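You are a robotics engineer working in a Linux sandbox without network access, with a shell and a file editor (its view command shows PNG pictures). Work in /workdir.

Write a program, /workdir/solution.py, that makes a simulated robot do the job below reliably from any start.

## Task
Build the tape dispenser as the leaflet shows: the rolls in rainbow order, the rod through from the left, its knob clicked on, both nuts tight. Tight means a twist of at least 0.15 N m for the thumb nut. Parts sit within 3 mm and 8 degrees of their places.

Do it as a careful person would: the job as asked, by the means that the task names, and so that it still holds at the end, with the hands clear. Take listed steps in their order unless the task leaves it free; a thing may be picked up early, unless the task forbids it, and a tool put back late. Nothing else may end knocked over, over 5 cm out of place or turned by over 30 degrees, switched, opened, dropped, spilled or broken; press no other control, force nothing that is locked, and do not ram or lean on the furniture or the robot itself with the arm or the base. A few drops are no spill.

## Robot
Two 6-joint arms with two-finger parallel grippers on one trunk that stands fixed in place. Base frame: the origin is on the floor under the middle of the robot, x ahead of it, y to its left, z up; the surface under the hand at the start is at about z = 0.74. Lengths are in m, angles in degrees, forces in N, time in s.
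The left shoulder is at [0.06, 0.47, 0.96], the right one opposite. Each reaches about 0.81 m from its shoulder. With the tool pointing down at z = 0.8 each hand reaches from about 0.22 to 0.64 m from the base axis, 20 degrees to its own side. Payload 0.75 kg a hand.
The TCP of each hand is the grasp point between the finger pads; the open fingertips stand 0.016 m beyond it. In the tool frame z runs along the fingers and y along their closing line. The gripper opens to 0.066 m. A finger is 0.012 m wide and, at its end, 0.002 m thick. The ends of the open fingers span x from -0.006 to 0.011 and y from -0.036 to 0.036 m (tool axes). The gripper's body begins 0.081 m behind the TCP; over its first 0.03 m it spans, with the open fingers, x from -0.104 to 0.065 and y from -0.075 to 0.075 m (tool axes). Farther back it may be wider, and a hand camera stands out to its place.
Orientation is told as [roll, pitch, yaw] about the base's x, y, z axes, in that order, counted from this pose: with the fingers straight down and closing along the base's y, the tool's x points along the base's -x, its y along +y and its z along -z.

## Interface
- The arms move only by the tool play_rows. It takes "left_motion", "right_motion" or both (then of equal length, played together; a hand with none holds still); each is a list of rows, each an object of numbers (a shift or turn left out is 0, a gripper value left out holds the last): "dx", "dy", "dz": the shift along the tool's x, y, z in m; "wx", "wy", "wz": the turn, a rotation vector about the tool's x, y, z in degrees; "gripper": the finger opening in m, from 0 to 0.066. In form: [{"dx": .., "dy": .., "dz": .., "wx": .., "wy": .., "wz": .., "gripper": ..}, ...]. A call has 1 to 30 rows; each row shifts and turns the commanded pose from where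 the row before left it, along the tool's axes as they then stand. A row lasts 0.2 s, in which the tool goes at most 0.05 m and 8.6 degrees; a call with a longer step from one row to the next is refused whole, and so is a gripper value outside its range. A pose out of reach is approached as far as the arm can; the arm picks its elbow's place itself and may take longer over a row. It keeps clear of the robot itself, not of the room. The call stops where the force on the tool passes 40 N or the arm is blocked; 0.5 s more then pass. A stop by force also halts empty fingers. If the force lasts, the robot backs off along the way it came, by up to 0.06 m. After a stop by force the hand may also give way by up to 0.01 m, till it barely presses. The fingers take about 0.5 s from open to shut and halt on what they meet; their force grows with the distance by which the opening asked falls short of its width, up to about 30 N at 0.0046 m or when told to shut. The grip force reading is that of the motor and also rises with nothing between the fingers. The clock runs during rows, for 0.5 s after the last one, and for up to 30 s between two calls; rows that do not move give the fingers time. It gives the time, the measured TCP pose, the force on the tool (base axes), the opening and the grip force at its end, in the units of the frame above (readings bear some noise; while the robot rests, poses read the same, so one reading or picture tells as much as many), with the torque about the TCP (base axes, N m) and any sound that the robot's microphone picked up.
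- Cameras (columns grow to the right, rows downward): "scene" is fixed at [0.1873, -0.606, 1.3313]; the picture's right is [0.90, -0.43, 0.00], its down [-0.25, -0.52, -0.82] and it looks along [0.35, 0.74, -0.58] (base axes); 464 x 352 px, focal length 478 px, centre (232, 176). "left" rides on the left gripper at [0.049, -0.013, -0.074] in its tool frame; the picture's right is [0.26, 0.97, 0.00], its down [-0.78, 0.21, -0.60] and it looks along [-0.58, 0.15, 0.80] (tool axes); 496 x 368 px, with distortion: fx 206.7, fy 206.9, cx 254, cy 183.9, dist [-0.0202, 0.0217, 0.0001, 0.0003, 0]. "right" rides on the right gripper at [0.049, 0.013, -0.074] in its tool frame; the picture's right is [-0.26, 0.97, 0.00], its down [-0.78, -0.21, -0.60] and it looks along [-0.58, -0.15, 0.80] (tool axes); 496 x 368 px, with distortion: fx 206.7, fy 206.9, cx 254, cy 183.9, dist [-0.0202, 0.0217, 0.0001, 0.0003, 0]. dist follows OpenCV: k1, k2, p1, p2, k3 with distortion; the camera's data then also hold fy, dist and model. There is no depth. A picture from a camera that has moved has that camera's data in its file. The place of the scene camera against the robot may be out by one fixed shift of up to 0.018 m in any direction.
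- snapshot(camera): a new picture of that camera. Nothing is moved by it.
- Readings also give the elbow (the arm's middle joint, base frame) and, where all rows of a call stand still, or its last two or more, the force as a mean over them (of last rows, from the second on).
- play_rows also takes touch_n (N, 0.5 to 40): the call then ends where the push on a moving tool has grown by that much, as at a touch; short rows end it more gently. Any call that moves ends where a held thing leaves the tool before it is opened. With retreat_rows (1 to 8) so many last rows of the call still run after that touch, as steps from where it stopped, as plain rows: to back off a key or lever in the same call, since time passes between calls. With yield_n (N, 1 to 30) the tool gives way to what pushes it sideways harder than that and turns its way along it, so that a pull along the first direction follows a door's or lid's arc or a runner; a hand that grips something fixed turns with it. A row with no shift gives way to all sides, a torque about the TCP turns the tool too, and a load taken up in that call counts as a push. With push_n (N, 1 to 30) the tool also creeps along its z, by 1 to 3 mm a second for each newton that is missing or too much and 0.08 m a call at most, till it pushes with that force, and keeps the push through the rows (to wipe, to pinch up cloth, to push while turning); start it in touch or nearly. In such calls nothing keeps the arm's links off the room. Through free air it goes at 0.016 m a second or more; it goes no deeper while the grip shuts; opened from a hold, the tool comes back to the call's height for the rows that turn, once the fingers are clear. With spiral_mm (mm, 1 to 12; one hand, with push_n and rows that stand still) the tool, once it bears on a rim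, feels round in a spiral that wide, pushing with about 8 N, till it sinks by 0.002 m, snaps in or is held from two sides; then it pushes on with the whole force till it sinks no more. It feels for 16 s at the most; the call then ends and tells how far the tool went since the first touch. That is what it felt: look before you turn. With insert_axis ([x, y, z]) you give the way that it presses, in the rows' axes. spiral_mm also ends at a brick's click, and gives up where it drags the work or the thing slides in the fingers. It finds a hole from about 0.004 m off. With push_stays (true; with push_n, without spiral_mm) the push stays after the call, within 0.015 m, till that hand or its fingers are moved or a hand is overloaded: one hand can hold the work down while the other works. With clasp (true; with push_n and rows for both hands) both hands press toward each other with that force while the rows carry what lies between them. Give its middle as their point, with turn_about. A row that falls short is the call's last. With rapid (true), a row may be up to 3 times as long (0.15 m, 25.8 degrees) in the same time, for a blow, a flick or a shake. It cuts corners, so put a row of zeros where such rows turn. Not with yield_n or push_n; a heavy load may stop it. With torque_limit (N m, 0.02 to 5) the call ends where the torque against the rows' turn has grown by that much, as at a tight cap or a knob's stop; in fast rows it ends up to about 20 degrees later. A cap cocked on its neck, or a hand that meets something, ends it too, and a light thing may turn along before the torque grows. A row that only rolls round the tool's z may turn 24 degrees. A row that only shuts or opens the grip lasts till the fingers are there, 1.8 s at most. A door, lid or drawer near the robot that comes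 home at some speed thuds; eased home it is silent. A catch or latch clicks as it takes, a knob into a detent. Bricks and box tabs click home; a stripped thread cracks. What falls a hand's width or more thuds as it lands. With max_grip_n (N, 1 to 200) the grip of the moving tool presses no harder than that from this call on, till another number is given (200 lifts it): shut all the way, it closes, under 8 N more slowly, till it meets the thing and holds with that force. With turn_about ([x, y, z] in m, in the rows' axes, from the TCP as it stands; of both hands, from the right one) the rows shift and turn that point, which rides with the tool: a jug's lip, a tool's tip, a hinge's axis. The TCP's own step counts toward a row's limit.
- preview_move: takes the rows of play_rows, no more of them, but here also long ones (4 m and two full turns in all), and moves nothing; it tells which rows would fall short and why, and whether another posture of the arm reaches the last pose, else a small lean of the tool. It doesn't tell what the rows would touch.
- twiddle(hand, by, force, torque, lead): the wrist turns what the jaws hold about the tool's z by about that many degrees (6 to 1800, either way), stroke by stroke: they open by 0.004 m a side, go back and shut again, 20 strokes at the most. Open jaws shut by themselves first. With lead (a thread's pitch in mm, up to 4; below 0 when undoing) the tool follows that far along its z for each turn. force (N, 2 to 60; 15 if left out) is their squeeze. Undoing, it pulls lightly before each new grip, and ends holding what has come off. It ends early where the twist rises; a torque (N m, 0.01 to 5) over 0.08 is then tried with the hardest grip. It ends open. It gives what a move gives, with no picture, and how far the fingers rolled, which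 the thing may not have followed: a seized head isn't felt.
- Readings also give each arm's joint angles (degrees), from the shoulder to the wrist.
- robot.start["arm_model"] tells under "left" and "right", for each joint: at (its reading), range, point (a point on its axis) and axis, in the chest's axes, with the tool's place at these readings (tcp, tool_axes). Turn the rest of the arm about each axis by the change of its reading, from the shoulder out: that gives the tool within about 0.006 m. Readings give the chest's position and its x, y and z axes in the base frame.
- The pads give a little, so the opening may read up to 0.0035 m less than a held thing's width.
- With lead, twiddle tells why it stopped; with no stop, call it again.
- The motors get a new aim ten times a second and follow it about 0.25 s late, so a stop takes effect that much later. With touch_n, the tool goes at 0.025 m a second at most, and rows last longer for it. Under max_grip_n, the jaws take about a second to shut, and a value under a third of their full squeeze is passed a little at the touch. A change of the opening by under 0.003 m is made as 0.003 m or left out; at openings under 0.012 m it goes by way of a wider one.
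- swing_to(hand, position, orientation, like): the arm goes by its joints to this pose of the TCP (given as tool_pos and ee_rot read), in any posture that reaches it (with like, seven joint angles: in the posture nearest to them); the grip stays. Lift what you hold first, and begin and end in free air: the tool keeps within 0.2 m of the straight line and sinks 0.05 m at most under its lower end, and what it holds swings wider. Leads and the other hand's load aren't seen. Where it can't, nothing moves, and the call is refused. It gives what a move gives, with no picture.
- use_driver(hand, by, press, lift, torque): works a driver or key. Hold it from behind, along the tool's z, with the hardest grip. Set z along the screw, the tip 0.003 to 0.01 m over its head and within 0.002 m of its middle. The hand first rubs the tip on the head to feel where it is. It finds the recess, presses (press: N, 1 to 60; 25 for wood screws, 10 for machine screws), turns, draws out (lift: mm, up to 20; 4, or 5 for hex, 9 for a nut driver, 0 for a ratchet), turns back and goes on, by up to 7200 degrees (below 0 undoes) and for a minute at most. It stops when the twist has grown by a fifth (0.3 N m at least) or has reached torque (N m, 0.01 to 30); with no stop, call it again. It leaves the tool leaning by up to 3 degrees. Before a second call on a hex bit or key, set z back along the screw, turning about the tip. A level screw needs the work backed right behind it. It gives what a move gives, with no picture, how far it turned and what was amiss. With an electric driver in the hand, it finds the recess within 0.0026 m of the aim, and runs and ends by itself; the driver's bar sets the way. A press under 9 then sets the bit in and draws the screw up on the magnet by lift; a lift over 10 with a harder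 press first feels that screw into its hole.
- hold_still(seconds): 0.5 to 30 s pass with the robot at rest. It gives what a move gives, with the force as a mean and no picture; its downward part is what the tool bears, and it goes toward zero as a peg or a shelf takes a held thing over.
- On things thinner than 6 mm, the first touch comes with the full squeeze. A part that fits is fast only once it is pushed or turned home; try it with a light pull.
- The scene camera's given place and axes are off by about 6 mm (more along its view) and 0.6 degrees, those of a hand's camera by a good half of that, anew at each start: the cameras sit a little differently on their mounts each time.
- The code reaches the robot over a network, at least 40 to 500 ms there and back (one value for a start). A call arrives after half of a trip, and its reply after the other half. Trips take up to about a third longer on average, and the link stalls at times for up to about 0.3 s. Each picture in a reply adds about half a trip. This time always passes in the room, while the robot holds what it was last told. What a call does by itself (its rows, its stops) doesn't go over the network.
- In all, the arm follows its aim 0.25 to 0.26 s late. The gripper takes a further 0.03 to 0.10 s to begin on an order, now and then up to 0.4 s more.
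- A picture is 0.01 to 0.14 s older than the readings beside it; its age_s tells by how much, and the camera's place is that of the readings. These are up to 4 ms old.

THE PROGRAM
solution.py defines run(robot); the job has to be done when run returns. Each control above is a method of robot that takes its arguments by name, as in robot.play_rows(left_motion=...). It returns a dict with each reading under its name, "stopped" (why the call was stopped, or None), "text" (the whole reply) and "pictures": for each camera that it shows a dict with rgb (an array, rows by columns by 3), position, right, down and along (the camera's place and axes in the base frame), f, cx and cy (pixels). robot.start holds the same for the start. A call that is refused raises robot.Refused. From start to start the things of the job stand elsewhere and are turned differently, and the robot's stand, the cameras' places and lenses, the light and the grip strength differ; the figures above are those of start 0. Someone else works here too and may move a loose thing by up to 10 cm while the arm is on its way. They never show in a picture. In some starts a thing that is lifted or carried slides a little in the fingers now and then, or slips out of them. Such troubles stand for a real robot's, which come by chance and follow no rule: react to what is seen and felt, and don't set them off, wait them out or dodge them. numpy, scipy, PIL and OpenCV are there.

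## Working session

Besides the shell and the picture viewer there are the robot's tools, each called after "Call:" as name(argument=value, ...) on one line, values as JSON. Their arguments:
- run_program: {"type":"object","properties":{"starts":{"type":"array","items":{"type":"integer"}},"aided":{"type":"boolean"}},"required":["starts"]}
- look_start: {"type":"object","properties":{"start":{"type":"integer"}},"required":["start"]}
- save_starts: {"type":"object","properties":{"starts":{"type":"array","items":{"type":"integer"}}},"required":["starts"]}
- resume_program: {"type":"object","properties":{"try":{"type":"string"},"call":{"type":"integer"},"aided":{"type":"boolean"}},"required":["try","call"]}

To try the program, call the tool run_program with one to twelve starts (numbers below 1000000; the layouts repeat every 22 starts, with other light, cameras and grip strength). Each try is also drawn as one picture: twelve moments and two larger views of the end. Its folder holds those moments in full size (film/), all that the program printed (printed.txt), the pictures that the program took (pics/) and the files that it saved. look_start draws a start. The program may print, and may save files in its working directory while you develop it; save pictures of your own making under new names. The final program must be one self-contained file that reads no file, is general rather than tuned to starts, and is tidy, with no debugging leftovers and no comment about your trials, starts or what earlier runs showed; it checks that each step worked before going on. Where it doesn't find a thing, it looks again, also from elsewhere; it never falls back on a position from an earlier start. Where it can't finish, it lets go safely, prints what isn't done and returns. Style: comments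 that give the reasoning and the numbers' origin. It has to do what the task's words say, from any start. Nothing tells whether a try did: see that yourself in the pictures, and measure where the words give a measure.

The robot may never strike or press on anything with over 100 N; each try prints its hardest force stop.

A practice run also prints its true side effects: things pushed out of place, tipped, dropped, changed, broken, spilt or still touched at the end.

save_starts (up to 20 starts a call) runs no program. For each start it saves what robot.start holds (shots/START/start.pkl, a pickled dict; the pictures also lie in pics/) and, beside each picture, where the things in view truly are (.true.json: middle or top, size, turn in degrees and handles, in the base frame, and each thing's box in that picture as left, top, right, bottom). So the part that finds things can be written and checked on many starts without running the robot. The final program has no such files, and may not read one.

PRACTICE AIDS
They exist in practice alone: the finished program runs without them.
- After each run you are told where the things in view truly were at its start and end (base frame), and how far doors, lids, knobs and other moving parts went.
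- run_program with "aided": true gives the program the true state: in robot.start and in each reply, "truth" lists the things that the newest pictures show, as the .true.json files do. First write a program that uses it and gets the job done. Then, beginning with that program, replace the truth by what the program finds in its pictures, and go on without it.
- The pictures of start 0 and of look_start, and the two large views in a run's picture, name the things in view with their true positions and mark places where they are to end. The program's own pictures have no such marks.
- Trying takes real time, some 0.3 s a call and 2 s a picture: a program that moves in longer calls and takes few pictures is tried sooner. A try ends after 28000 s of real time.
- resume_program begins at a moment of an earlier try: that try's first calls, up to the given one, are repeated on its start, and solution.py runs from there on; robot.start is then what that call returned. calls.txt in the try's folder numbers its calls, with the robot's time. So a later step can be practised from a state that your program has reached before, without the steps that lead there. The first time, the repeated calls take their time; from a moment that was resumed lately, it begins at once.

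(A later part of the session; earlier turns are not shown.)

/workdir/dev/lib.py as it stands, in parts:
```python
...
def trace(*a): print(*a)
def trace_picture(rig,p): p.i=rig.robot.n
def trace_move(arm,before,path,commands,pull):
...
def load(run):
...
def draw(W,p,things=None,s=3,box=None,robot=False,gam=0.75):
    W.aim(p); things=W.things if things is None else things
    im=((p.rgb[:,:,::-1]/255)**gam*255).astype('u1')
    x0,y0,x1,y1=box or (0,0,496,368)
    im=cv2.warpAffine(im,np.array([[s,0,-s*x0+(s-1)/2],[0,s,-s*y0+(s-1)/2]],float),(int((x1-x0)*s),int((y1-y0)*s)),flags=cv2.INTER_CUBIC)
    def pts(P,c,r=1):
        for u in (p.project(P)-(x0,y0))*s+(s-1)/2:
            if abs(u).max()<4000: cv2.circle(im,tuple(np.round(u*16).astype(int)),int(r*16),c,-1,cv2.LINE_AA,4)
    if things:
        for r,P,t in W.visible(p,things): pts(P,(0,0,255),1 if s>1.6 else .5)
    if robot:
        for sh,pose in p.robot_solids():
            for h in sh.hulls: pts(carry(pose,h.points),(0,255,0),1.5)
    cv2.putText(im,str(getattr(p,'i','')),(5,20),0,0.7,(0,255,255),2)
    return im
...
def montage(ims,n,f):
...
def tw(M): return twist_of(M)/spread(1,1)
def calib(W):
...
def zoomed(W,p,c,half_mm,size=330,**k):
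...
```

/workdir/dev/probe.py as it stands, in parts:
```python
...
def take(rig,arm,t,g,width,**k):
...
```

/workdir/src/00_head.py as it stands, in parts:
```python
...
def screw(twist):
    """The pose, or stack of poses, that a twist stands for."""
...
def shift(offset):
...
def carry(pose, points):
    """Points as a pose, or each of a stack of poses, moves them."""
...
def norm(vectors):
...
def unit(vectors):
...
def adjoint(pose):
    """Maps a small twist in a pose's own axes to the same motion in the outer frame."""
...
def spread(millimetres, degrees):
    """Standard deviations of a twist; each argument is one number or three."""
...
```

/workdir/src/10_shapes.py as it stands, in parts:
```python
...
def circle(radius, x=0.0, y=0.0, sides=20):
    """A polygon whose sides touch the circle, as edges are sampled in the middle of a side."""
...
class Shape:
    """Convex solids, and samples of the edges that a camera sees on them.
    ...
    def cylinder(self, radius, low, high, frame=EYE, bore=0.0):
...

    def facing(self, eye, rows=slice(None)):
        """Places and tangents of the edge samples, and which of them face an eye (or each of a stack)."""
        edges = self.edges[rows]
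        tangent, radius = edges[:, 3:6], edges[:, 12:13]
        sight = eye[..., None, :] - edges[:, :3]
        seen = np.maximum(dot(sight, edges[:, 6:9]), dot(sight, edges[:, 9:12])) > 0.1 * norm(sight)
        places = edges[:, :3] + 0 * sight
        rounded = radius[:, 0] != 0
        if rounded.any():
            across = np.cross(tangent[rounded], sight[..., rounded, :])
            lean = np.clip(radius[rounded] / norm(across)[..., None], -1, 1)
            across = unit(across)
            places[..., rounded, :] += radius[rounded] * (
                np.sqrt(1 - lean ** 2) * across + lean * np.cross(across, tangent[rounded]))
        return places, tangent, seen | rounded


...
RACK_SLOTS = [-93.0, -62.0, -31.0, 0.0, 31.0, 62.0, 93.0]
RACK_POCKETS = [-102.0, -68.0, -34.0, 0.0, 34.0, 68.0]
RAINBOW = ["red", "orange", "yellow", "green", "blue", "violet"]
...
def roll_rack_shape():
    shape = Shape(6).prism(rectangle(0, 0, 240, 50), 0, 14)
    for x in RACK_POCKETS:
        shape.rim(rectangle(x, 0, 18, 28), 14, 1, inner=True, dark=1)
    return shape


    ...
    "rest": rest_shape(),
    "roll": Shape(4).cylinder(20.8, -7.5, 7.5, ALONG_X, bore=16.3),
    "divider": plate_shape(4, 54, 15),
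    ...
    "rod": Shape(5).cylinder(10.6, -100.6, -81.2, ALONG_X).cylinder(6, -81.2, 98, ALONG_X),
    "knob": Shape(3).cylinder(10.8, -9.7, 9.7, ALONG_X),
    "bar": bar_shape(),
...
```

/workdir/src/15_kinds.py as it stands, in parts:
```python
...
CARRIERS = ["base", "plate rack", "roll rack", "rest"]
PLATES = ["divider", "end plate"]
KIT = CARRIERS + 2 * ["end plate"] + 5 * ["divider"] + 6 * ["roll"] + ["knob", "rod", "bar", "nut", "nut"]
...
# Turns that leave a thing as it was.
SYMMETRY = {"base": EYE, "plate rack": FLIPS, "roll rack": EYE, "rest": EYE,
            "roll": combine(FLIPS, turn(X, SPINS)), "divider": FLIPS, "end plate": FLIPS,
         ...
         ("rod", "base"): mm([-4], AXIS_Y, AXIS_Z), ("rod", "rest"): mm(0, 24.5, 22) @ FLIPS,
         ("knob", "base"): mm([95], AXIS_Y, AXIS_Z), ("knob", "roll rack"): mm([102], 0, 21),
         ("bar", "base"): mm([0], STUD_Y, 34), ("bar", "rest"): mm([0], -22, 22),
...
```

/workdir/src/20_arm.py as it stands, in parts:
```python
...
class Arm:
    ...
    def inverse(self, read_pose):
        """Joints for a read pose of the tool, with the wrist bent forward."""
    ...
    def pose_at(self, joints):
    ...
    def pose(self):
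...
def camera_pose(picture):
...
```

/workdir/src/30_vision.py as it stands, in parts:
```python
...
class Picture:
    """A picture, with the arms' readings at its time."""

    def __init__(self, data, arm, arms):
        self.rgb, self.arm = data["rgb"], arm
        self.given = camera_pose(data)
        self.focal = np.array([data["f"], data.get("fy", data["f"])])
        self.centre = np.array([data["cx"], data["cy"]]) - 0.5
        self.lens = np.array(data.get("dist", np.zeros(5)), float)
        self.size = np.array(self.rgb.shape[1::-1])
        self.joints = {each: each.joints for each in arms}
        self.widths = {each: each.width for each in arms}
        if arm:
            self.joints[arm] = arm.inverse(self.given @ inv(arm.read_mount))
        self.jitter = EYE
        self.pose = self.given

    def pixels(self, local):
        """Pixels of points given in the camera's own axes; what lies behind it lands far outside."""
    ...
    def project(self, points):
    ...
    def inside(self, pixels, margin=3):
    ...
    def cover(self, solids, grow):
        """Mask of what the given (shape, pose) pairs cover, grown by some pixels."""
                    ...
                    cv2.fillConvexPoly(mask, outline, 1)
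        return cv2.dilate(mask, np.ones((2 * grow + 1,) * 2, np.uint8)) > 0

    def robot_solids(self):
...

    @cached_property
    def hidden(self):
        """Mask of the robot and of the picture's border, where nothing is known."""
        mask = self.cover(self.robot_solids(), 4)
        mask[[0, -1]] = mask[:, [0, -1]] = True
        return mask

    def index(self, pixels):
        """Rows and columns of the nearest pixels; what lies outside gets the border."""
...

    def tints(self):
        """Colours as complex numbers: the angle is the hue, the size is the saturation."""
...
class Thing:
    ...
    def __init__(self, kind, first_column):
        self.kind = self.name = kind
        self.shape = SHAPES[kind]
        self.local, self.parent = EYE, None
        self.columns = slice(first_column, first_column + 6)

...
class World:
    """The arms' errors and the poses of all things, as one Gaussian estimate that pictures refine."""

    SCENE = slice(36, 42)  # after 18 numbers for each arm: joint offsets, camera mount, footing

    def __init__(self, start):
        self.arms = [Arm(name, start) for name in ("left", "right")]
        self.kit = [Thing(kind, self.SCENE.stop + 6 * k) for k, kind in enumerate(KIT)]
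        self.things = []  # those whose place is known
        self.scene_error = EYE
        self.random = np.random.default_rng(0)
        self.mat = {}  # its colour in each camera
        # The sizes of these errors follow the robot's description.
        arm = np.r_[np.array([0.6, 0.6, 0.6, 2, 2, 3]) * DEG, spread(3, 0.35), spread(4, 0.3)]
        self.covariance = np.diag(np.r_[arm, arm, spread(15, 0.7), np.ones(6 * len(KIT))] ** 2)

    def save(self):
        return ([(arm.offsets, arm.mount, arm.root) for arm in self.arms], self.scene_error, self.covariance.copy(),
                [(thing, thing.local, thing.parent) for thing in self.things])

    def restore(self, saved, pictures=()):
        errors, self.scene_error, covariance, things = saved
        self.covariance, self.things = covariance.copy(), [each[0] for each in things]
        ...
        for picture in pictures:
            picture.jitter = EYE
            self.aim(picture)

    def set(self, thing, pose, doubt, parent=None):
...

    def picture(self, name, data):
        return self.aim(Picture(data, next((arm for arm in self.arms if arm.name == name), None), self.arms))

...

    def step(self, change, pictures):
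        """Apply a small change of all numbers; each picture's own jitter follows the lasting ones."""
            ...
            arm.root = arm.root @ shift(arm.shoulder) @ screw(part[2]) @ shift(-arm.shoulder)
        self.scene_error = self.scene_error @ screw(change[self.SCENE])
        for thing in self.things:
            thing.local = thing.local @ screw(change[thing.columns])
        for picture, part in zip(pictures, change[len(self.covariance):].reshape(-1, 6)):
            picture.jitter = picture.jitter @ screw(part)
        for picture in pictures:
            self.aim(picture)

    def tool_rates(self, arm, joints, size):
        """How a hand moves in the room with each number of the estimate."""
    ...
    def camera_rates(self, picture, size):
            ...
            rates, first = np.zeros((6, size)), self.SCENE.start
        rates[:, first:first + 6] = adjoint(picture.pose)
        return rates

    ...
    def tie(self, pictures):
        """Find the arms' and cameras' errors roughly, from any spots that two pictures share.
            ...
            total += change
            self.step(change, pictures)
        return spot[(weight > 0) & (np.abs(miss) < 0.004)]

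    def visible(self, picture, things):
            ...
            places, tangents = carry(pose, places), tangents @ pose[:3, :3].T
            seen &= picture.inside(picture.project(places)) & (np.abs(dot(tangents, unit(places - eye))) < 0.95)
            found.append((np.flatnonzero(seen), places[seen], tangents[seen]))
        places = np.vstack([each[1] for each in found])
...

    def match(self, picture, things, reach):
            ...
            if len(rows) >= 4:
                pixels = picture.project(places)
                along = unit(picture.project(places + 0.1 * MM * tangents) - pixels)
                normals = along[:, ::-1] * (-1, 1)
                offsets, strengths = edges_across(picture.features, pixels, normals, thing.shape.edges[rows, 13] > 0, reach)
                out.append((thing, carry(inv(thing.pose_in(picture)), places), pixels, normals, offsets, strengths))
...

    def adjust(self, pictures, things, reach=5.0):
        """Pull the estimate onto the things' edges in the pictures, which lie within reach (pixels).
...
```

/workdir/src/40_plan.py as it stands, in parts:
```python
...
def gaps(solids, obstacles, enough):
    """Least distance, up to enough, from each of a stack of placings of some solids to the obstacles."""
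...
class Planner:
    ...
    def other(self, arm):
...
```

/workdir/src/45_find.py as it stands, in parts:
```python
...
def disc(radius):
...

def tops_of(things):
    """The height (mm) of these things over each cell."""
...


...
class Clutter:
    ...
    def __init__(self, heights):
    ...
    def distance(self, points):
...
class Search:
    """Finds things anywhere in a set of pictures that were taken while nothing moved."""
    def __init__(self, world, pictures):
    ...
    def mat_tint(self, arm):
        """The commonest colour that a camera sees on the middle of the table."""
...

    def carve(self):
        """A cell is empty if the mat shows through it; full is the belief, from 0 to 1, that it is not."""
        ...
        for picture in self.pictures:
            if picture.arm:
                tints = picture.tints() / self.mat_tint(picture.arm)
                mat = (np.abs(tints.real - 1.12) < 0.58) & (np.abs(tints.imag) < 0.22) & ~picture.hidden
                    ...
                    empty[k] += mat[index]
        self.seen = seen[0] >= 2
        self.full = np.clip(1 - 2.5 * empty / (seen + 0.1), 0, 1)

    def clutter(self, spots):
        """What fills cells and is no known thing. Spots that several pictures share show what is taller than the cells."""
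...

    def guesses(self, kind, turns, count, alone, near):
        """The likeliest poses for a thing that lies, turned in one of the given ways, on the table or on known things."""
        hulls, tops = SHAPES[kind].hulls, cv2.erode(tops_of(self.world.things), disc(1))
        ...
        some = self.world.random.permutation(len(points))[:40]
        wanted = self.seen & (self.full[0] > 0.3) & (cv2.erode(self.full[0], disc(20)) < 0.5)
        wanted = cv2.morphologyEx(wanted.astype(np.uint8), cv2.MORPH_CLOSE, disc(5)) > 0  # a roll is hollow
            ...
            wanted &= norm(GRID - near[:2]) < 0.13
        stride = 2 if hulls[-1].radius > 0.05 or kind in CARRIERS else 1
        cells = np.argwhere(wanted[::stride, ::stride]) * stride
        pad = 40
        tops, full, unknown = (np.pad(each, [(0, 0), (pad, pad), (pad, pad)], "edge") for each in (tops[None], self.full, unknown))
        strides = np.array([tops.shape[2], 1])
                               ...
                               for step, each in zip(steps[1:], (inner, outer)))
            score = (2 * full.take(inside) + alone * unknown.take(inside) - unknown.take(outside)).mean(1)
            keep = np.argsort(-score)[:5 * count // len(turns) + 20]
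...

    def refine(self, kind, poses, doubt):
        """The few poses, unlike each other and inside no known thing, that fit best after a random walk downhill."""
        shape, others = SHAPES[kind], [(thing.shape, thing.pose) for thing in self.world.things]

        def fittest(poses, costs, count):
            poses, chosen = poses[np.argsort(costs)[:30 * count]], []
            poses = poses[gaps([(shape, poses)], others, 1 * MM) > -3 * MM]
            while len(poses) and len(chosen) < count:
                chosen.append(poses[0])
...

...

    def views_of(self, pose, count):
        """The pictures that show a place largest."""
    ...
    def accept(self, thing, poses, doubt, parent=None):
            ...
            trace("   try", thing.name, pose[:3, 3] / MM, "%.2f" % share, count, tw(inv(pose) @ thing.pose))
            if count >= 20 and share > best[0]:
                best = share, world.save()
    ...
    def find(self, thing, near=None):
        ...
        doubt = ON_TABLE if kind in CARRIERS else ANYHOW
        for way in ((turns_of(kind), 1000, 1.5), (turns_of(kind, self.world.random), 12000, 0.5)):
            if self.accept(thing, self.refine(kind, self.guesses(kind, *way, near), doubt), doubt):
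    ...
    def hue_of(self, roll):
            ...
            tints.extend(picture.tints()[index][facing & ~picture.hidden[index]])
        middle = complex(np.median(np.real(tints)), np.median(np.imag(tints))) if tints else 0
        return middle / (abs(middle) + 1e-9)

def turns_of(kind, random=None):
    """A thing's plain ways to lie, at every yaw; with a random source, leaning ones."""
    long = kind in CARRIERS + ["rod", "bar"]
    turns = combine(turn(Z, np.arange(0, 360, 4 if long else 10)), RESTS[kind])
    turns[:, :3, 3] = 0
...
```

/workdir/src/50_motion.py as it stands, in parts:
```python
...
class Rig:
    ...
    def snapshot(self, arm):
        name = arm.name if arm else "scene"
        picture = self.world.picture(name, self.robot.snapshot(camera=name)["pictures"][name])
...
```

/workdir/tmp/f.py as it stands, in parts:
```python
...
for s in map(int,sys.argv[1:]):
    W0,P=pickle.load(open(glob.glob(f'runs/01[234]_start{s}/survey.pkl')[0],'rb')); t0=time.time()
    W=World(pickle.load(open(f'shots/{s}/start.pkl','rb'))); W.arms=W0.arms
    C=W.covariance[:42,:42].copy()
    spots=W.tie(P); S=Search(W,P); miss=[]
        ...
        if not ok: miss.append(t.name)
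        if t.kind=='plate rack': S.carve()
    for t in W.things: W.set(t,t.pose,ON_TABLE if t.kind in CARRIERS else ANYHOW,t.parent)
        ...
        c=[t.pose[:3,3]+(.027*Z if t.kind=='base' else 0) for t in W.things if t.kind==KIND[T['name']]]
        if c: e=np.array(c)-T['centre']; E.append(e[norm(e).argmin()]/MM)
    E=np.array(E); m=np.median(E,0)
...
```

```bash
cd /workdir && cat > tmp/g.py <<'E'
import re,sys
buf=[];out=[]
for l in open('tmp/f0.txt').readlines()+open('tmp/f1.txt').readlines():
    l=re.sub(' +',' ',l.rstrip())
    if l.startswith(' try'): m=re.search(r'\[(.*?)\] (\S+) (\d+)',l); buf.append((float(m[2]),[round(float(x)) for x in m[1].split()],int(m[3])))
    elif 'miss' in l: print(l.split()[0],*out,sep='\n   ') if out else 0; out=[]
    else:
        b=sorted(buf)[::-1]
        if 'False' in l or b[0][0]<(.63 if 'rack' in l or 'rest' in l else .76): out.append(l+' '+str(b[:3]))
        buf=[]
E
python3 tmp/g.py
```

```text
0
   roll False 20.5 [(0.41, [427, -108, 771], 316), (0.4, [399, -152, 771], 317)]
1
   roll True 1.3 [(0.72, [602, 275, 748], 503), (0.37, [389, -133, 771], 347), (0.35, [400, -110, 771], 256)]
4
   plate rack True 1.7 [(0.61, [375, 49, 740], 3434), (0.43, [385, 79, 740], 2919), (0.26, [481, 496, 740], 726)]
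   roll rack True 1.9 [(0.6, [504, 58, 740], 2205), (0.56, [504, 42, 740], 2257), (0.49, [506, 92, 740], 2295)]
   roll False 14.1 [(0.44, [344, -231, 771], 317), (0.36, [368, -221, 771], 308)]
   knob False 16.3 [(0.66, [517, -275, 747], 233), (0.64, [515, -274, 750], 251), (0.58, [516, -273, 751], 251)]
6
   roll False 23.0 [(0.56, [479, 222, 768], 368), (0.49, [472, 280, 761], 335), (0.47, [470, 286, 774], 400)]
   nut False 20.9 [(0.72, [689, -240, 747], 254), (0.7, [689, -240, 747], 253), (0.56, [687, -241, 749], 369)]
7
   plate rack True 0.9 [(0.62, [381, -494, 740], 1075), (0.62, [337, 152, 740], 2411), (0.52, [383, -509, 740], 915)]
   end plate True 2.9 [(0.74, [368, 64, 774], 515), (0.42, [495, 143, 762], 652), (0.32, [434, -214, 773], 442)]
   end plate False 17.0 [(0.44, [647, 140, 767], 480), (0.43, [495, 144, 763], 647), (0.41, [652, 158, 764], 435)]
   divider False 17.5 [(0.55, [479, 141, 778], 532), (0.52, [495, 145, 768], 621), (0.48, [498, 109, 756], 524)]
   divider False 18.9 [(0.66, [509, 35, 754], 484), (0.59, [493, 146, 761], 576), (0.58, [500, 111, 760], 516)]
   divider False 18.6 [(0.59, [510, 35, 756], 532), (0.56, [340, -482, 781], 128), (0.53, [340, -492, 782], 143)]
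   divider False 20.3 [(0.59, [490, 146, 764], 600), (0.58, [495, 143, 760], 584), (0.54, [500, 108, 762], 513)]
   divider False 19.9 [(0.53, [500, 108, 764], 515), (0.52, [482, 107, 780], 427), (0.41, [400, -172, 773], 396)]
   roll False 18.7 [(0.7, [461, 486, 773], 70), (0.68, [474, 288, 749], 481), (0.68, [473, 287, 749], 480)]
   bar False 5.7 [(0.65, [737, -95, 747], 817), (0.63, [728, -56, 746], 809), (0.61, [724, -51, 748], 824)]
8
   plate rack True 0.8 [(0.6, [299, -26, 740], 3197), (0.3, [500, 497, 740], 827), (0.26, [477, 496, 740], 943)]
   nut False 18.7 [(0.46, [427, 31, 777], 238), (0.46, [420, 112, 757], 311), (0.45, [432, 31, 768], 297)]
15
   roll False 15.5 [(0.63, [429, 182, 748], 513), (0.61, [428, 182, 748], 513), (0.57, [429, 181, 747], 468)]
17
   plate rack True 0.9 [(0.62, [397, 103, 740], 3045), (0.42, [402, 128, 740], 2860), (0.25, [476, 512, 740], 737)]
19
   roll False 18.1 [(0.55, [495, 202, 773], 461), (0.37, [452, -159, 771], 438), (0.36, [475, -206, 771], 406)]
   knob True 2.0 [(0.72, [632, -234, 747], 261), (0.62, [579, -95, 746], 196), (0.55, [496, 203, 761], 211)]
   bar False 6.3 [(0.63, [626, 181, 763], 759), (0.6, [705, -171, 746], 797), (0.57, [703, -170, 748], 792)]
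   nut False 15.7 [(0.62, [515, 1, 764], 295), (0.62, [515, 1, 757], 268), (0.56, [515, 1, 757], 239)]
21
   bar False 6.8 [(0.7, [709, -68, 752], 702), (0.69, [712, -74, 747], 696), (0.64, [719, -72, 745], 885)]
```

```bash
cd /workdir && cat > tmp/h.py <<'E'
import sys; sys.path.insert(0,'/workdir/dev')
from lib import *
ims=[];zs=[]
for s in (7,8,15,19,21,6):
    W,P=pickle.load(open(f'tmp/f{s}.pkl','rb')); S=Search(W,P)
    im=(np.dstack([S.full[0],S.full[2],S.full[6]])*255).astype('u1'); im[~S.seen]//=2
    ims.append(cv2.resize(im[::-1,::-1],(520,340),interpolation=cv2.INTER_NEAREST))
    if s in(15,6):
        t=[t for t in W.kit if t not in W.things][-1]; pose=shift((.427,.181,.7475))@ON_END[0] if s==15 else shift((.689,-.240,.7475))
        W.set(t,pose,ANYHOW); V=S.views_of(pose,8); print(W.adjust(V,[t]),tw(inv(pose)@t.pose))
        zs+=[zoomed(W,p,pose[:3,3],32,195) for p in V]
montage(ims,3,'tmp/a.png'); montage(zs,8,'tmp/b.png'); cv2.imwrite('tmp/a.png',np.vstack([cv2.imread('tmp/a.png'),cv2.imread('tmp/b.png')]))
E
python3 tmp/h.py
```

```text
{<lib.Thing object at 0x7fd9950edb50>: (np.float64(0.62890625), 512)} [-1.10  0.30  0.88 -0.02 -0.39 -0.59]
{<lib.Thing object at 0x7fd9950ece50>: (np.float64(0.7204724409448819), 254)} [-0.16 -0.12  0.00  2.08 -5.81  0.06]
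```

View /workdir/tmp/a.png

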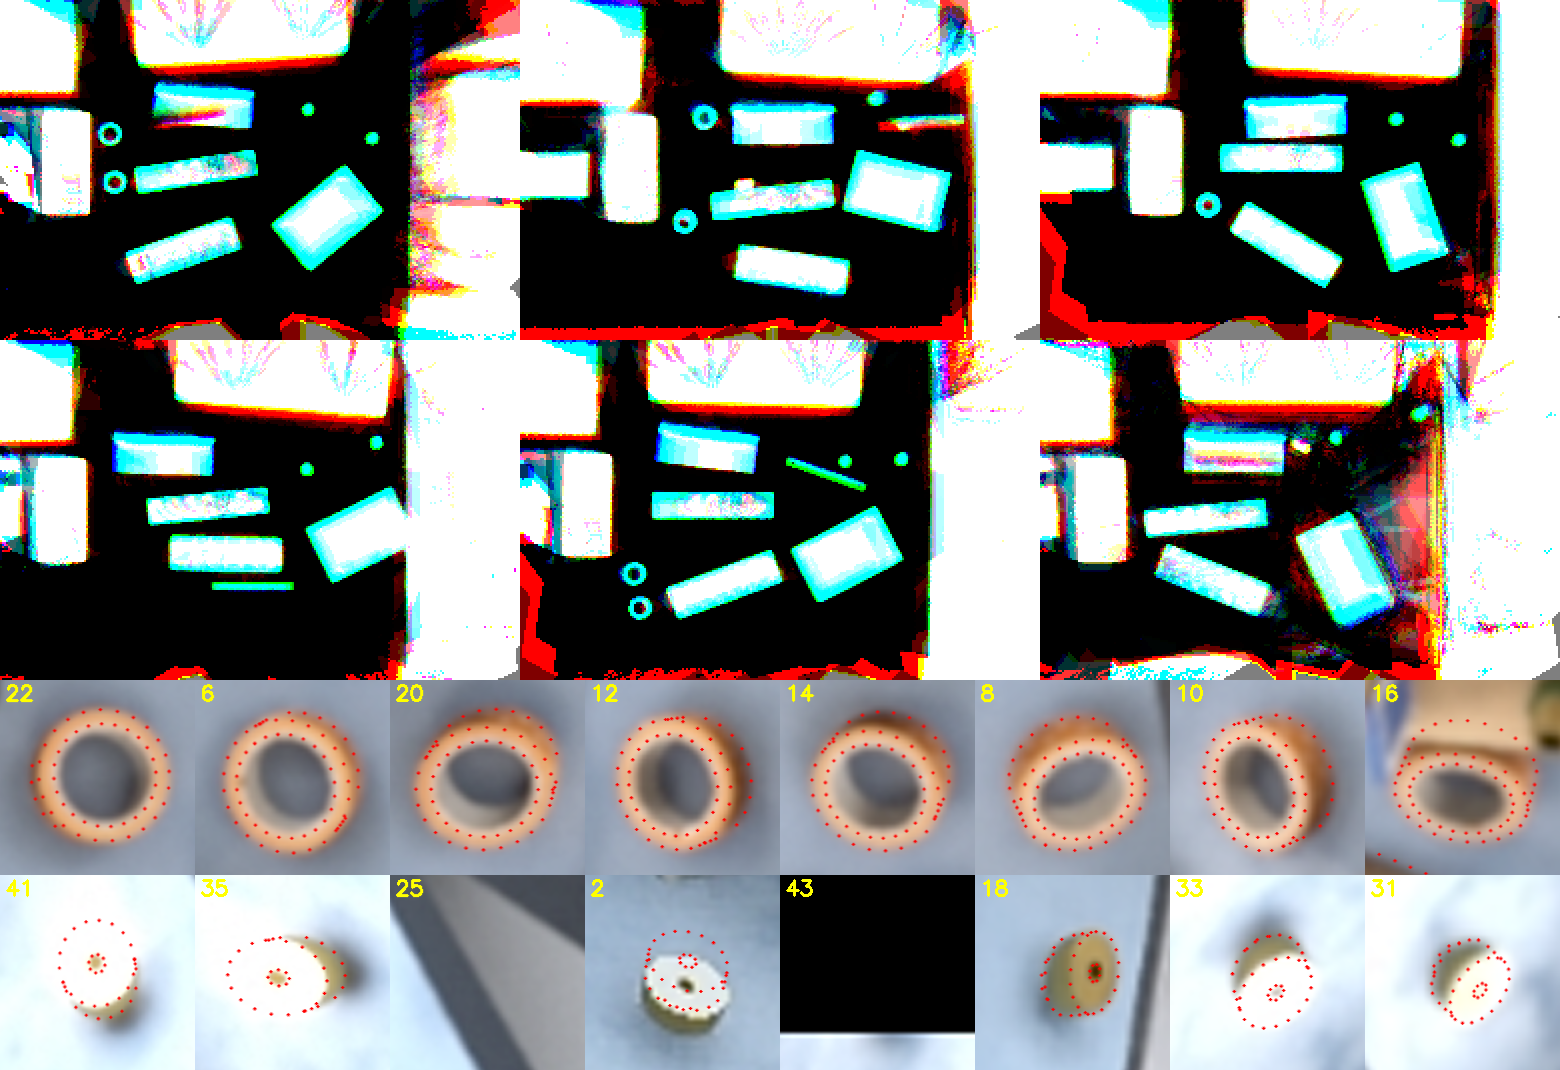

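```bash
cd /workdir && cat > ed.py <<'E'
def edit(f,*pairs):
    import glob
    f=glob.glob(f'/workdir/src/{f}*')[0] if '/' not in f else f
    s=open(f).read()
    for a,b in zip(pairs[::2],pairs[1::2]):
        if isinstance(a,tuple):
            i=s.index(a[0]); j=s.index(a[1],i+1) if a[1] else len(s); s=s[:i]+b+s[j:]
        else:
            assert a in s,'missing: '+a
            s=s.replace(a,b)
    open(f,'w').write(s)
E
python3 - <<'E'
from ed import edit
edit('30',
"        if arm:\n            self.joints[arm] = arm.inverse(self.given @ inv(arm.read_mount))\n        self.jitter = EYE\n        self.pose = self.given\n",
"        self.joints[arm] = arm.inverse(camera_pose(data) @ inv(arm.read_mount))\n        self.aim(EYE)\n\n    def aim(self, jitter):\n        \"\"\"Place the camera by the latest estimate of the arm's errors, and a small error of this picture alone.\"\"\"\n        self.jitter = jitter\n        self.pose = self.arm.pose_at(self.joints[self.arm]) @ self.arm.mount @ jitter\n",
"        self.given = camera_pose(data)\n","",
'"""A picture, with','"""A picture from a hand\'s camera, with',
'data.get("fy", data["f"])','data["fy"]','data.get("dist", np.zeros(5))','data["dist"]',
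("    SCENE = slice","    def __init__(self, start)"),"",
"self.SCENE.stop","36","        self.scene_error = EYE\n",""," spread(15, 0.7),","",
"        # The sizes of these errors follow the robot's description.\n","        # 18 numbers for each arm, as large as the robot's description says: joint offsets, camera mount, footing.\n",
" self.scene_error, self.covariance.copy()"," self.covariance.copy()"," self.scene_error, covariance"," covariance",
"            picture.jitter = EYE\n            self.aim(picture)\n","            picture.aim(EYE)\n",
("    def picture(self","    def step("),"",
"        self.scene_error = self.scene_error @ screw(change[self.SCENE])\n","",
"            picture.jitter = picture.jitter @ screw(part)\n        for picture in pictures:\n            self.aim(picture)\n","            picture.aim(picture.jitter @ screw(part))\n",
("        if picture.arm:\n            rates","        rates[:, first:first + 6] = adjoint(picture.pose)"),"        rates, first = self.tool_rates(picture.arm, picture.joints[picture.arm], size), 18 * self.arms.index(picture.arm) + 6\n",
"            seen &= picture.inside(picture.project(places)) & (np.abs(dot(tangents, unit(places - eye))) < 0.95)\n",
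"            pixels = picture.project(places)\n            seen &= picture.inside(pixels) & ~picture.glare[picture.index(pixels)]\n            seen &= np.abs(dot(tangents, unit(places - eye))) < 0.95\n",
"    def index(self",'''    @cached_property
    def glare(self):
        return cv2.erode(self.rgb[..., 1], np.ones((3, 3))) > 242

    def index(self''')
edit('50',('        name = arm.name if arm else','        trace_picture'),'        picture = Picture(self.robot.snapshot(camera=arm.name)["pictures"][arm.name], arm, self.arms)\n')
edit('10',"bore=16.3","bore=15.6","RACK_POCKETS = [-102.0, -68.0, -34.0, 0.0, 34.0, 68.0]","RACK_POCKETS = [-102.0, -68.0, -34.0, 0.0, 34.0, 68.0, 102.0]",
"    for x in RACK_POCKETS:\n","    for x in RACK_POCKETS[1:-1]:  # one end has the knob's pocket, so both are left out\n",
"Shape(3).cylinder(10.8, -9.7, 9.7, ALONG_X),","Shape(3).cylinder(10.8, -9.7, 9.7, ALONG_X).rim(circle(6.3, sides=12), -9.7, -1, ALONG_X, inner=True),")
edit('15','"roll rack": EYE','"roll rack": FLIPS','mm([102], 0, 21)','FLIPS @ mm(102, 0, 21)')
edit('45',("            if picture.arm:\n                tints","        self.seen = "),'''            tints, told = picture.tints() / self.mat_tint(picture.arm), ~picture.hidden & (picture.rgb[..., 2] < 250)
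            mat = (np.abs(tints.real - 1.12) < 0.58) & (np.abs(tints.imag) < 0.22) & told
            for k, level in enumerate(LEVELS):
                index = picture.index(picture.project(np.insert(GRID, 2, TABLE + level * MM, 2)))
                seen[k] += told[index]
                empty[k] += mat[index]
''',
"(seen + 0.1), 0, 1)\n","(seen + 0.1), 0, 1)\n        self.full[:2] = self.full[:3].max(0)  # the sides of metal parts mirror the mat\n",
("        wanted = self.seen &","        stride = "),'''        # Leaflets and other mats are wider than any thing of the kit; only near a lost thing are they searched.
        filled = cv2.morphologyEx(self.full[0], cv2.MORPH_CLOSE, disc(5))
        wide = cv2.morphologyEx(unknown[0], cv2.MORPH_OPEN, disc(19 if kind in CARRIERS else 9)) > 0.5
        wanted = self.seen & (filled > 0.3) & (~wide if near is None else norm(GRID - near[:2]) < 0.13)
''',
"for each in (tops[None], self.full, unknown))","\n                               for each in (tops[None], self.full + alone * unknown * ~wide, unknown))",
"(2 * full.take(inside) + alone * unknown.take(inside) - unknown.take(outside))","(2 * full.take(inside) - unknown.take(outside))",
"1000, 1.5)","1000, 0.8)","12000, 0.5)","12000, 0.25)")
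edit('./dev/lib.py',"W.aim(p)","p.aim(p.jitter)")
edit('./tmp/f.py',"; t0=time.time()","; t0=time.time(); P=P[1:]",":42",":36")
E
(V=1 python3 tmp/f.py $(seq 0 10) > tmp/f0.txt &  V=1 python3 tmp/f.py $(seq 11 21) > tmp/f1.txt; wait); cat tmp/f0.txt tmp/f1.txt | grep miss | sed 's/  */ /g;s/hues.*//;s/gauge.*worst//' | paste - - -; python3 tmp/g.py
```

```text
0 159s miss ['base', 'plate rack', 'roll rack', 'rest', 'end plate', 'end plate', 'divider', 'divider', 'divider', 'divider', 'divider', 'roll', 'roll', 'knob', 'rod', 'bar', 'nut']  85.2 low [('orange roll', 0.58), ('red roll', 0.6), ('yellow roll', 0.39), ('green roll', 0.47)] 		
0
   base False 2.4 [(0.34, [554, 499, 740], 357), (0.32, [548, 503, 740], 361), (0.28, [532, 147, 740], 4009)]
   plate rack False 1.8 [(0.37, [517, 525, 740], 175), (0.36, [528, 135, 740], 2251), (0.34, [529, 117, 740], 2219)]
   roll rack False 2.0 [(0.34, [592, 482, 740], 258), (0.33, [591, 467, 740], 321), (0.32, [590, 466, 740], 329)]
   rest False 2.9 [(0.4, [548, 445, 740], 316), (0.39, [589, 112, 740], 1956), (0.38, [584, 95, 740], 2003)]
   end plate False 8.1 [(0.65, [665, 467, 778], 115), (0.62, [674, 489, 792], 114), (0.59, [610, 513, 766], 86)]
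   end plate False 7.2 [(0.66, [678, 495, 770], 85), (0.63, [669, 480, 778], 123), (0.62, [683, 476, 773], 162)]
   divider False 6.5 [(0.56, [609, 509, 780], 87), (0.55, [663, 462, 778], 148), (0.52, [611, 517, 773], 107)]
   divider False 6.3 [(0.57, [611, 516, 774], 80), (0.52, [609, 514, 780], 84), (0.51, [658, 456, 779], 148)]
   divider False 8.4 [(0.54, [655, 455, 781], 155), (0.52, [658, 469, 768], 141), (0.52, [611, 519, 771], 96)]
   divider False 10.4 [(0.63, [689, 489, 779], 143), (0.55, [612, 521, 774], 88), (0.51, [692, 493, 770], 140)]
   divider False 9.1 [(0.71, [693, 508, 772], 84), (0.55, [611, 519, 779], 89), (0.52, [611, 517, 773], 104)]
   roll False 8.6 [(0.71, [608, 507, 762], 82), (0.7, [608, 515, 771], 79), (0.68, [609, 517, 760], 85)]
   roll False 8.2 [(0.67, [609, 516, 761], 84), (0.66, [610, 520, 763], 85), (0.61, [608, 511, 765], 83)]
   roll True 9.4 [(0.75, [619, 509, 833], 28), (0.57, [686, 499, 761], 112), (0.52, [602, 484, 790], 77)]
   knob False 10.0 [(0.71, [616, 441, 871], 62), (0.67, [625, 438, 865], 24), (0.61, [525, 142, 746], 271)]
   rod False 2.9 [(0.78, [645, 500, 867], 9), (0.71, [651, 509, 874], 45), (0.67, [639, 481, 865], 15)]
   bar False 2.9 [(0.63, [690, 512, 770], 46), (0.5, [642, 503, 868], 10), (0.5, [641, 490, 869], 12)]
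   nut False 10.2 [(0.72, [619, 444, 869], 50), (0.62, [618, 442, 872], 86), (0.59, [594, 488, 840], 32)]Traceback (most recent call last):
  File "/workdir/tmp/f.py", line 16, in <module>
    W.covariance[:36,:36]=C; r=W.adjust(P,W.things,3); W.clutter=S.clutter(spots)
                               ~~~~~~~~^^^^^^^^^^^^^^
  File "/workdir/src/30_vision.py", line 315, in adjust
    for found in self.match(picture, things, window)]
                 ~~~~~~~~~~^^^^^^^^^^^^^^^^^^^^^^^^^
  File "/workdir/src/30_vision.py", line 288, in match
    for thing, (rows, places, tangents) in zip(things, self.visible(picture, things)):
                                                       ~~~~~~~~~~~~^^^^^^^^^^^^^^^^^
  File "/workdir/src/30_vision.py", line 271, in visible
    places = np.vstack([each[1] for each in found])
    return _nx.concatenate(arrs, 0, dtype=dtype, casting=casting)
           ~~~~~~~~~~~~~~~^^^^^^^^^^^^^^^^^^^^^^^^^^^^^^^^^^^^^^^
ValueError: need at least one array to concatenate
Traceback (most recent call last):
  File "/workdir/tmp/f.py", line 16, in <module>
    W.covariance[:36,:36]=C; r=W.adjust(P,W.things,3); W.clutter=S.clutter(spots)
                               ~~~~~~~~^^^^^^^^^^^^^^
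  File "/workdir/src/30_vision.py", line 315, in adjust
    for found in self.match(picture, things, window)]
                 ~~~~~~~~~~^^^^^^^^^^^^^^^^^^^^^^^^^
  File "/workdir/src/30_vision.py", line 288, in match
    for thing, (rows, places, tangents) in zip(things, self.visible(picture, things)):
                                                       ~~~~~~~~~~~~^^^^^^^^^^^^^^^^^
  File "/workdir/src/30_vision.py", line 271, in visible
    places = np.vstack([each[1] for each in found])
ValueError: need at least one array to concatenate
```

```bash
cd /workdir && sed -n '/^class World/,/def tool_rates/p' src/30_vision.py; cat > tmp/t.py <<'E'
import sys; sys.path.insert(0,'/workdir/dev')
from lib import *
for s in map(int,sys.argv[1:]):
    W0,P=pickle.load(open(glob.glob(f'runs/01[234]_start{s}/survey.pkl')[0],'rb')); P=P[1:]
    W=World(pickle.load(open(f'shots/{s}/start.pkl','rb'))); W.arms=W0.arms
    sp=W.tie(P); print(s,len(sp),np.percentile(sp[:,2],(5,25,50))*1e3); calib(W)
E
sed -i "/print('scene',tw/d" dev/lib.py; python3 tmp/t.py 0 1 5
```

```text
class World:
    """The arms' errors and the poses of all things, as one Gaussian estimate that pictures refine."""

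    def __init__(self, start):
        self.arms = [Arm(name, start) for name in ("left", "right")]
        self.kit = [Thing(kind, 36 + 6 * k) for k, kind in enumerate(KIT)]
        self.things = []  # those whose place is known
        self.random = np.random.default_rng(0)
        self.mat = {}  # its colour in each camera
        # 18 numbers for each arm, as large as the robot's description says: joint offsets, camera mount, footing.
        arm = np.r_[np.array([0.6, 0.6, 0.6, 2, 2, 3]) * DEG, spread(3, 0.35), spread(4, 0.3)]
        self.covariance = np.diag(np.r_[arm, arm, np.ones(6 * len(KIT))] ** 2)

    def save(self):
        return ([(arm.offsets, arm.mount, arm.root) for arm in self.arms], self.covariance.copy(),
                [(thing, thing.local, thing.parent) for thing in self.things])

    def restore(self, saved, pictures=()):
        errors, covariance, things = saved
        self.covariance, self.things = covariance.copy(), [each[0] for each in things]
        for arm, each in zip(self.arms, errors):
            arm.offsets, arm.mount, arm.root = each
        for thing, local, parent in things:
            thing.local, thing.parent = local, parent
        for picture in pictures:
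            picture.aim(EYE)

    def set(self, thing, pose, doubt, parent=None):
        """Put a thing into the estimate, and forget where it was."""
        if thing not in self.things:
            self.things.append(thing)
        thing.local, thing.parent = (inv(parent.pose) @ pose if parent else pose), parent
        self.covariance[thing.columns] = self.covariance[:, thing.columns] = 0
        self.loosen(thing, doubt)

    def loosen(self, thing, doubt):
        self.covariance[thing.columns, thing.columns] += np.diag(doubt ** 2)

    def step(self, change, pictures):
        """Apply a small change of all numbers; each picture's own jitter follows the lasting ones."""
        for arm, part in zip(self.arms, change[:36].reshape(2, 3, 6)):
            arm.offsets = arm.offsets + part[0] / DEG
            arm.mount = arm.mount @ screw(part[1])
            arm.root = arm.root @ shift(arm.shoulder) @ screw(part[2]) @ shift(-arm.shoulder)
        for thing in self.things:
            thing.local = thing.local @ screw(change[thing.columns])
        for picture, part in zip(pictures, change[len(self.covariance):].reshape(-1, 6)):
            picture.aim(picture.jitter @ screw(part))

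    def tool_rates(self, arm, joints, size):
0 408 [ 742.23  755.78  775.88]
left [-0.79  0.05 -0.16  9.77 -9.07 -3.51] mount [-0.73 -6.03 -0.92  0.70 -0.16  0.17] root [ 4.40  0.24 -0.60  0.10 -0.04  0.20]
right [  0.84   0.19  -0.34 -11.30  -0.40   3.21] mount [ 0.91  4.21  2.37 -0.45  0.13  0.07] root [-4.40 -0.25  0.60 -0.05  0.04  0.21]
1 112 [ 736.01  760.90  780.36]
left [-0.02 -0.33  0.23  2.73  7.04 16.69] mount [ 4.72  0.86 -0.94  0.07  0.09 -0.21] root [-1.66  0.70  1.81 -0.08 -0.13  0.00]
right [-0.63  0.76  0.64 14.21  6.83  0.21] mount [-2.43  3.21  0.45  0.06 -0.13 -0.02] root [ 1.68 -0.69 -1.80 -0.08  0.13 -0.16]
5 144 [ 728.57  750.53  774.43]
left [ 1.80  0.33  0.17 -8.16  4.08  5.16] mount [-0.01  7.87 -2.15 -0.33 -0.08 -0.17] root [-4.69 -1.50 -0.75  0.04  0.10 -0.45]
right [ 0.06 -0.41 -0.02 12.09  6.97 -6.83] mount [-3.72 -0.14 -1.78  0.43 -0.36 -0.00] root [ 4.68  1.46  0.74  0.03 -0.10  0.02]
```

```bash
cd /workdir && python3 - <<'E'
from ed import edit
edit('30',"            self.step(change, pictures)\n        return spot","            self.step(np.r_[change, np.zeros(6 * len(pictures))], pictures)\n        return spot")
edit('45',"count >= 20 and share","count >= len(thing.shape.edges) and share")
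E
(V=1 python3 tmp/f.py $(seq 0 10) > tmp/f0.txt &  V=1 python3 tmp/f.py $(seq 11 21) > tmp/f1.txt; wait); cat tmp/f0.txt tmp/f1.txt | grep miss | sed 's/  */ /g;s/hues.*//;s/gauge.*worst//' | paste - - -; python3 tmp/g.py | head -40
```

```text
0 13s miss []  3.3 low [] 	1 17s miss []  3.9 low [] 	2 23s miss ['roll']  99.9 low [] 
3 16s miss []  3.7 low [] 	4 13s miss []  3.8 low [] 	5 16s miss []  3.4 low [] 
6 13s miss []  3.4 low [] 	7 17s miss []  4.2 low [] 	8 30s miss ['nut']  3.7 low [] 
9 15s miss []  3.7 low [] 	10 16s miss []  3.4 low [] 	11 14s miss []  3.3 low [] 
12 16s miss []  3.6 low [] 	13 17s miss []  3.5 low [] 	14 23s miss ['roll']  153.0 low [] 
15 17s miss []  3.9 low [] 	16 15s miss []  3.5 low [] 	17 14s miss []  3.9 low [] 
18 19s miss []  107.4 low [] 	19 21s miss []  3.5 low [] 	20 17s miss []  3.4 low [] 
21 21s miss []  3.7 low [] 		
2
   roll False 6.6 [(0.5, [391, 131, 781], 278), (0.49, [626, 136, 760], 398), (0.48, [522, 95, 768], 336)]
4
   plate rack True 1.1 [(0.61, [375, 49, 740], 3433), (0.44, [366, 21, 740], 3296), (0.43, [385, 79, 740], 2919)]
   roll rack True 1.0 [(0.61, [505, 58, 740], 2073), (0.57, [504, 42, 740], 2058), (0.54, [503, 24, 740], 1935)]
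7
   plate rack True 0.6 [(0.6, [338, 152, 740], 2310), (0.5, [327, 182, 740], 2056), (0.45, [318, 208, 740], 1904)]
8
   plate rack True 1.2 [(0.58, [299, -25, 740], 2959), (0.44, [303, 6, 740], 3060), (0.34, [587, -17, 740], 2836)]
   nut False 7.8 [(0.45, [419, 114, 757], 273), (0.41, [340, 46, 769], 269), (0.4, [329, 37, 768], 204)]
14
   roll False 6.8 [(0.51, [624, 41, 759], 316), (0.47, [621, 41, 763], 387), (0.47, [509, 48, 765], 362)]
15
   plate rack True 1.4 [(0.61, [350, 26, 740], 3499), (0.46, [367, 52, 740], 3465), (0.37, [532, 45, 740], 2721)]
   roll True 1.2 [(0.74, [428, 181, 748], 506), (0.47, [623, -72, 747], 389), (0.38, [383, -192, 771], 339)]
17
   plate rack True 0.9 [(0.62, [396, 102, 740], 3045), (0.45, [402, 134, 740], 2801), (0.45, [391, 71, 740], 2958)]
```

```bash
cd /workdir && python3 - <<'E'
from ed import edit
edit('45',"for each in (tops[None], self.full + alone * unknown * ~wide, unknown))","for each in (tops[None] * piled, self.full if piled else unknown * ~wide, unknown))",
"count, alone, near)","count, piled, near)","1000, 0.8)","1000, False)","12000, 0.25)","12000, True)",
"on the table or on known things.","on the table or piled on known things.")
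edit('./tmp/f.py',"E.append(e[norm(e).argmin()]/MM)","E.append(e[norm(e).argmin()]/MM); norm(e).min()>.02 and print('  off',T['name'],T['centre'],file=sys.stderr)")
E
(V=1 python3 tmp/f.py $(seq 0 10) > tmp/f0.txt &  V=1 python3 tmp/f.py $(seq 11 21) > tmp/f1.txt; wait); cat tmp/f0.txt tmp/f1.txt | grep miss | sed 's/  */ /g;s/hues.*//;s/gauge.*worst//;s/miss \[\]//;s/low \[\]//' | paste -s; python3 tmp/g.py | grep -v rack| head -40
```

```text
0 14s   3.3  	1 14s   4.0  	2 14s   3.3  	3 18s   3.7  	4 15s   3.8  	5 19s   3.4  	6 14s   3.5  	7 21s miss ['bar']  4.3  	8 21s miss ['nut']  3.8  	9 13s   3.7  	10 16s   3.4  	11 15s   3.3  	12 14s   3.6  	13 17s   3.5  	14 27s miss ['roll']  152.9  	15 16s   3.9  	16 13s   3.5  	17 13s   4.0  	18 13s   3.5  	19 13s   3.5  	20 16s   3.4  	21 17s   3.7  
4
7
   bar False 4.7 [(0.72, [637, 108, 768], 620), (0.69, [635, 103, 767], 624), (0.56, [648, 105, 761], 686)]
8
   nut False 6.9 [(0.62, [640, -191, 752], 343), (0.49, [437, -33, 766], 154), (0.44, [440, -41, 765], 152)]
14
   roll False 7.0 [(0.57, [620, 181, 760], 365), (0.54, [621, 200, 759], 414), (0.54, [509, 146, 771], 379)]
15
   roll True 1.2 [(0.73, [428, 181, 747], 503), (0.64, [428, 180, 745], 452), (0.48, [630, 87, 750], 193)]
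17
   knob True 0.1 [(0.74, [532, -37, 761], 249)]  off spotted tape roll [0.476, 0.323, 0.761]
```

```bash
cd /workdir && python3 - <<'E'
from ed import edit
edit('45',("    def carve(self):","        self.seen = "),'''    def background(self, picture):
        """Mask of the bare mat, and of the bare wood of the base and the racks."""
        tints, bright = picture.tints(), picture.rgb.mean(2)
        relative = tints / self.mat_tint(picture.arm)
        mask = (np.abs(relative.real - 1.12) < 0.58) & (np.abs(relative.imag) < 0.22)
        parts = picture.cover([(thing.shape, thing.pose) for thing in self.world.things if thing.kind not in CARRIERS], 1)
        for carrier in (thing for thing in self.world.things if thing.kind in CARRIERS):
            bare = picture.cover([(carrier.shape, carrier.pose)], 0) & ~parts & ~picture.hidden
            if bare.any():
                mask |= bare & (np.abs(tints - middle(tints[bare])) < 0.16) & (bright > 0.55 * np.median(bright[bare]))
        return mask

    def carve(self):
        """A cell is empty if the background shows through it; full is the belief, from 0 to 1, that it is not."""
        seen, empty = np.zeros((2, len(LEVELS), *GRID.shape[:2]), np.float32)
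        for picture in self.pictures:
            told = ~picture.hidden & (picture.rgb[..., 2] < 250)
            background = self.background(picture) & told
            for k, level in enumerate(LEVELS):
                index = picture.index(picture.project(np.insert(GRID, 2, TABLE + level * MM, 2)))
                seen[k] += told[index]
                empty[k] += background[index]
''',
"def tops_of(",'''def middle(tints):
    return complex(np.median(np.real(tints)), np.median(np.imag(tints)))


def tops_of(''',
("        middle = complex(","\n\ndef turns_of"),"        return np.exp(1j * np.angle(middle(tints))) if tints else 0\n",
("    def guesses(","    def refine("),'''    def guesses(self, kind, turns, count, piled, near):
        """The likeliest poses for a thing that lies, turned in one of the given ways, on the table or piled on known things."""
        tops = tops_of(self.world.things)
        unknown = self.full * (LEVELS[:, None, None] > cv2.dilate(tops, disc(1)))
        # Leaflets and other mats are wider than any thing of the kit; only near a lost thing are they searched.
        allowed = cv2.morphologyEx(unknown[0], cv2.MORPH_OPEN, disc(19 if kind in CARRIERS else 9)) < 0.5
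        if near is not None:
            allowed = (allowed | piled) & (norm(GRID - near[:2]) < 0.14)
        wanted = self.seen & allowed & (cv2.morphologyEx(unknown[:8 if piled else 2].max(0), cv2.MORPH_CLOSE, disc(5)) > 0.3)
        stride = 2 if kind in LONG else 1
        cells = np.argwhere(wanted[::stride, ::stride]) * stride
        tops, unknown = np.pad(cv2.erode(tops, disc(1)) * piled, 40), np.pad(unknown * allowed, ((0,), (40,), (40,)))
        strides, shape = np.array([tops.shape[1], 1]), SHAPES[kind]
        some = self.world.random.permutation(len(shape.inset(0)))[:40]
        places, layers, best = ((cells + 40) @ strides)[:, None], np.array([shape.inset(by)[some] for by in (0, 3, -8)]), []
        for turned in turns:
            points = carry(turned, layers)
            under, inside, outside = places + (np.rint(points[..., :2] / CELL).astype(int) @ strides)[:, None]
            rise = (tops.take(under) - points[0, :, 2] / MM).max(1)
            levels = tops.size * LEVEL_OF.take((rise[:, None] + points[1:, None, :, 2] / MM).astype(int), mode="clip")
            score = (2 * unknown.take(inside + levels[0]) - unknown.take(outside + levels[1])).mean(1)
            keep = np.argsort(-score)[:10 * count // len(turns)]
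            best.append((score[keep], shift(np.c_[GRID[tuple(cells[keep].T)], TABLE + rise[keep] * MM]) @ turned))
        scores, poses = (np.concatenate(each) for each in zip(*best))
        # No single spot may take up all guesses: each further one there counts a little less.
        spots = np.rint(poses[:, :2, 3] / 0.03) @ (100, 1)
        order = np.lexsort((-scores, spots))
        scores[order] -= 5 * (np.arange(len(order)) - np.searchsorted(spots[order], spots[order])) / count
        return poses[np.argsort(-scores)[:count]]

''',
"        shape, others = SHAPES[kind], [(thing.shape, thing.pose) for thing in self.world.things]\n","        shape = SHAPES[kind]\n",
"            poses = poses[gaps([(shape, poses)], others, 1 * MM) > -3 * MM]\n","""            for other in self.world.things:
                cores = carry(inv(other.pose) @ poses, shape.inset(6)[::3])
                poses = poses[np.min([hull.distance(cores).min(1) for hull in other.shape.hulls], 0) > -1 * MM]
""",
'''    long = kind in CARRIERS + ["rod", "bar"]\n''',"","if long else","if kind in LONG else")
edit('15','PLATES = ','LONG = CARRIERS + ["rod", "bar"]\nPLATES = ')
edit('10',"    def facing(",'''    def inset(self, millimetres):
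        """Points of the solids' edges, drawn inward by so much along each axis."""
        return np.vstack([hull.points + np.sign(millimetres) * np.clip(hull.centre - hull.points, *np.multiply((-MM, MM), abs(millimetres)))
                          for hull in self.hulls])

    def facing(''')
edit('./tmp/f.py',"if t.kind=='plate rack'","if t.kind=='rest'")
E
(V=1 python3 tmp/f.py $(seq 0 10) > tmp/f0.txt &  V=1 python3 tmp/f.py $(seq 11 21) > tmp/f1.txt; wait); cat tmp/f0.txt tmp/f1.txt | grep miss | sed 's/  */ /g;s/hues.*//;s/gauge.*worst//;s/miss \[\]//;s/low \[\]//' | paste -s; python3 tmp/g.py | grep -v rack| head -40
cat > tmp/h.py <<'E'
import sys; sys.path.insert(0,'/workdir/dev')
from lib import *
ims=[]
for s in range(22):
    W,P=pickle.load(open(f'tmp/f{s}.pkl','rb')); ims.append(plan_view(W,str(s),1.2))
montage(ims,6,'tmp/a.png')
E
cat >> dev/lib.py <<'E'
def plan_view(W,tag='',s=2,extra=()):
    h=W.clutter.heights; im=cv2.applyColorMap(np.clip(h,0,255).astype('u1'),cv2.COLORMAP_JET); im[h==0]=30
    im=cv2.resize(im[::-1,::-1],None,fx=s,fy=s,interpolation=cv2.INTER_NEAREST)
    col=dict(red=(0,0,255),orange=(0,140,255),yellow=(0,255,255),green=(0,200,0),blue=(255,120,0),violet=(255,0,170))
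    for sh,pose,c in [(t.shape,t.pose,col.get(t.name.split()[0],(220,220,220))) for t in W.things]+list(extra):
        for hull in sh.hulls:
            u=(GRID[-1,-1]-carry(pose,hull.corners)[:,:2])[:,::-1]/CELL*s+s/2
            cv2.polylines(im,[cv2.convexHull((u*16).astype('i4'))],True,c,1,cv2.LINE_AA,4)
    cv2.putText(im,tag,(5,im.shape[0]-8),0,0.5,(255,255,255),1); return im
E
python3 tmp/h.py
```

```text
0 13s   3.3  	1 14s   4.0  	2 17s   3.3  	3 14s   3.7  	4 12s   3.8  	5 20s   3.4  	6 17s   3.4  	7 20s   4.2  	8 25s miss ['nut']  3.8  	9 14s   3.7  	10 12s   3.4  	11 14s   3.3  	12 14s   3.6  	13 15s   3.5  	14 19s   3.7  	15 17s   3.9  	16 15s   3.5  	17 14s   4.0  	18 15s   3.5  	19 17s   3.4  	20 16s   3.4  	21 15s   3.7  
4
7
8
   nut False 8.8 [(0.63, [590, 149, 758], 235), (0.53, [594, 151, 759], 207), (0.48, [439, 396, 758], 243)]
15
   roll True 1.0 [(0.73, [428, 181, 748], 503), (0.63, [428, 181, 744], 465), (0.39, [581, 68, 767], 262)]
17
```

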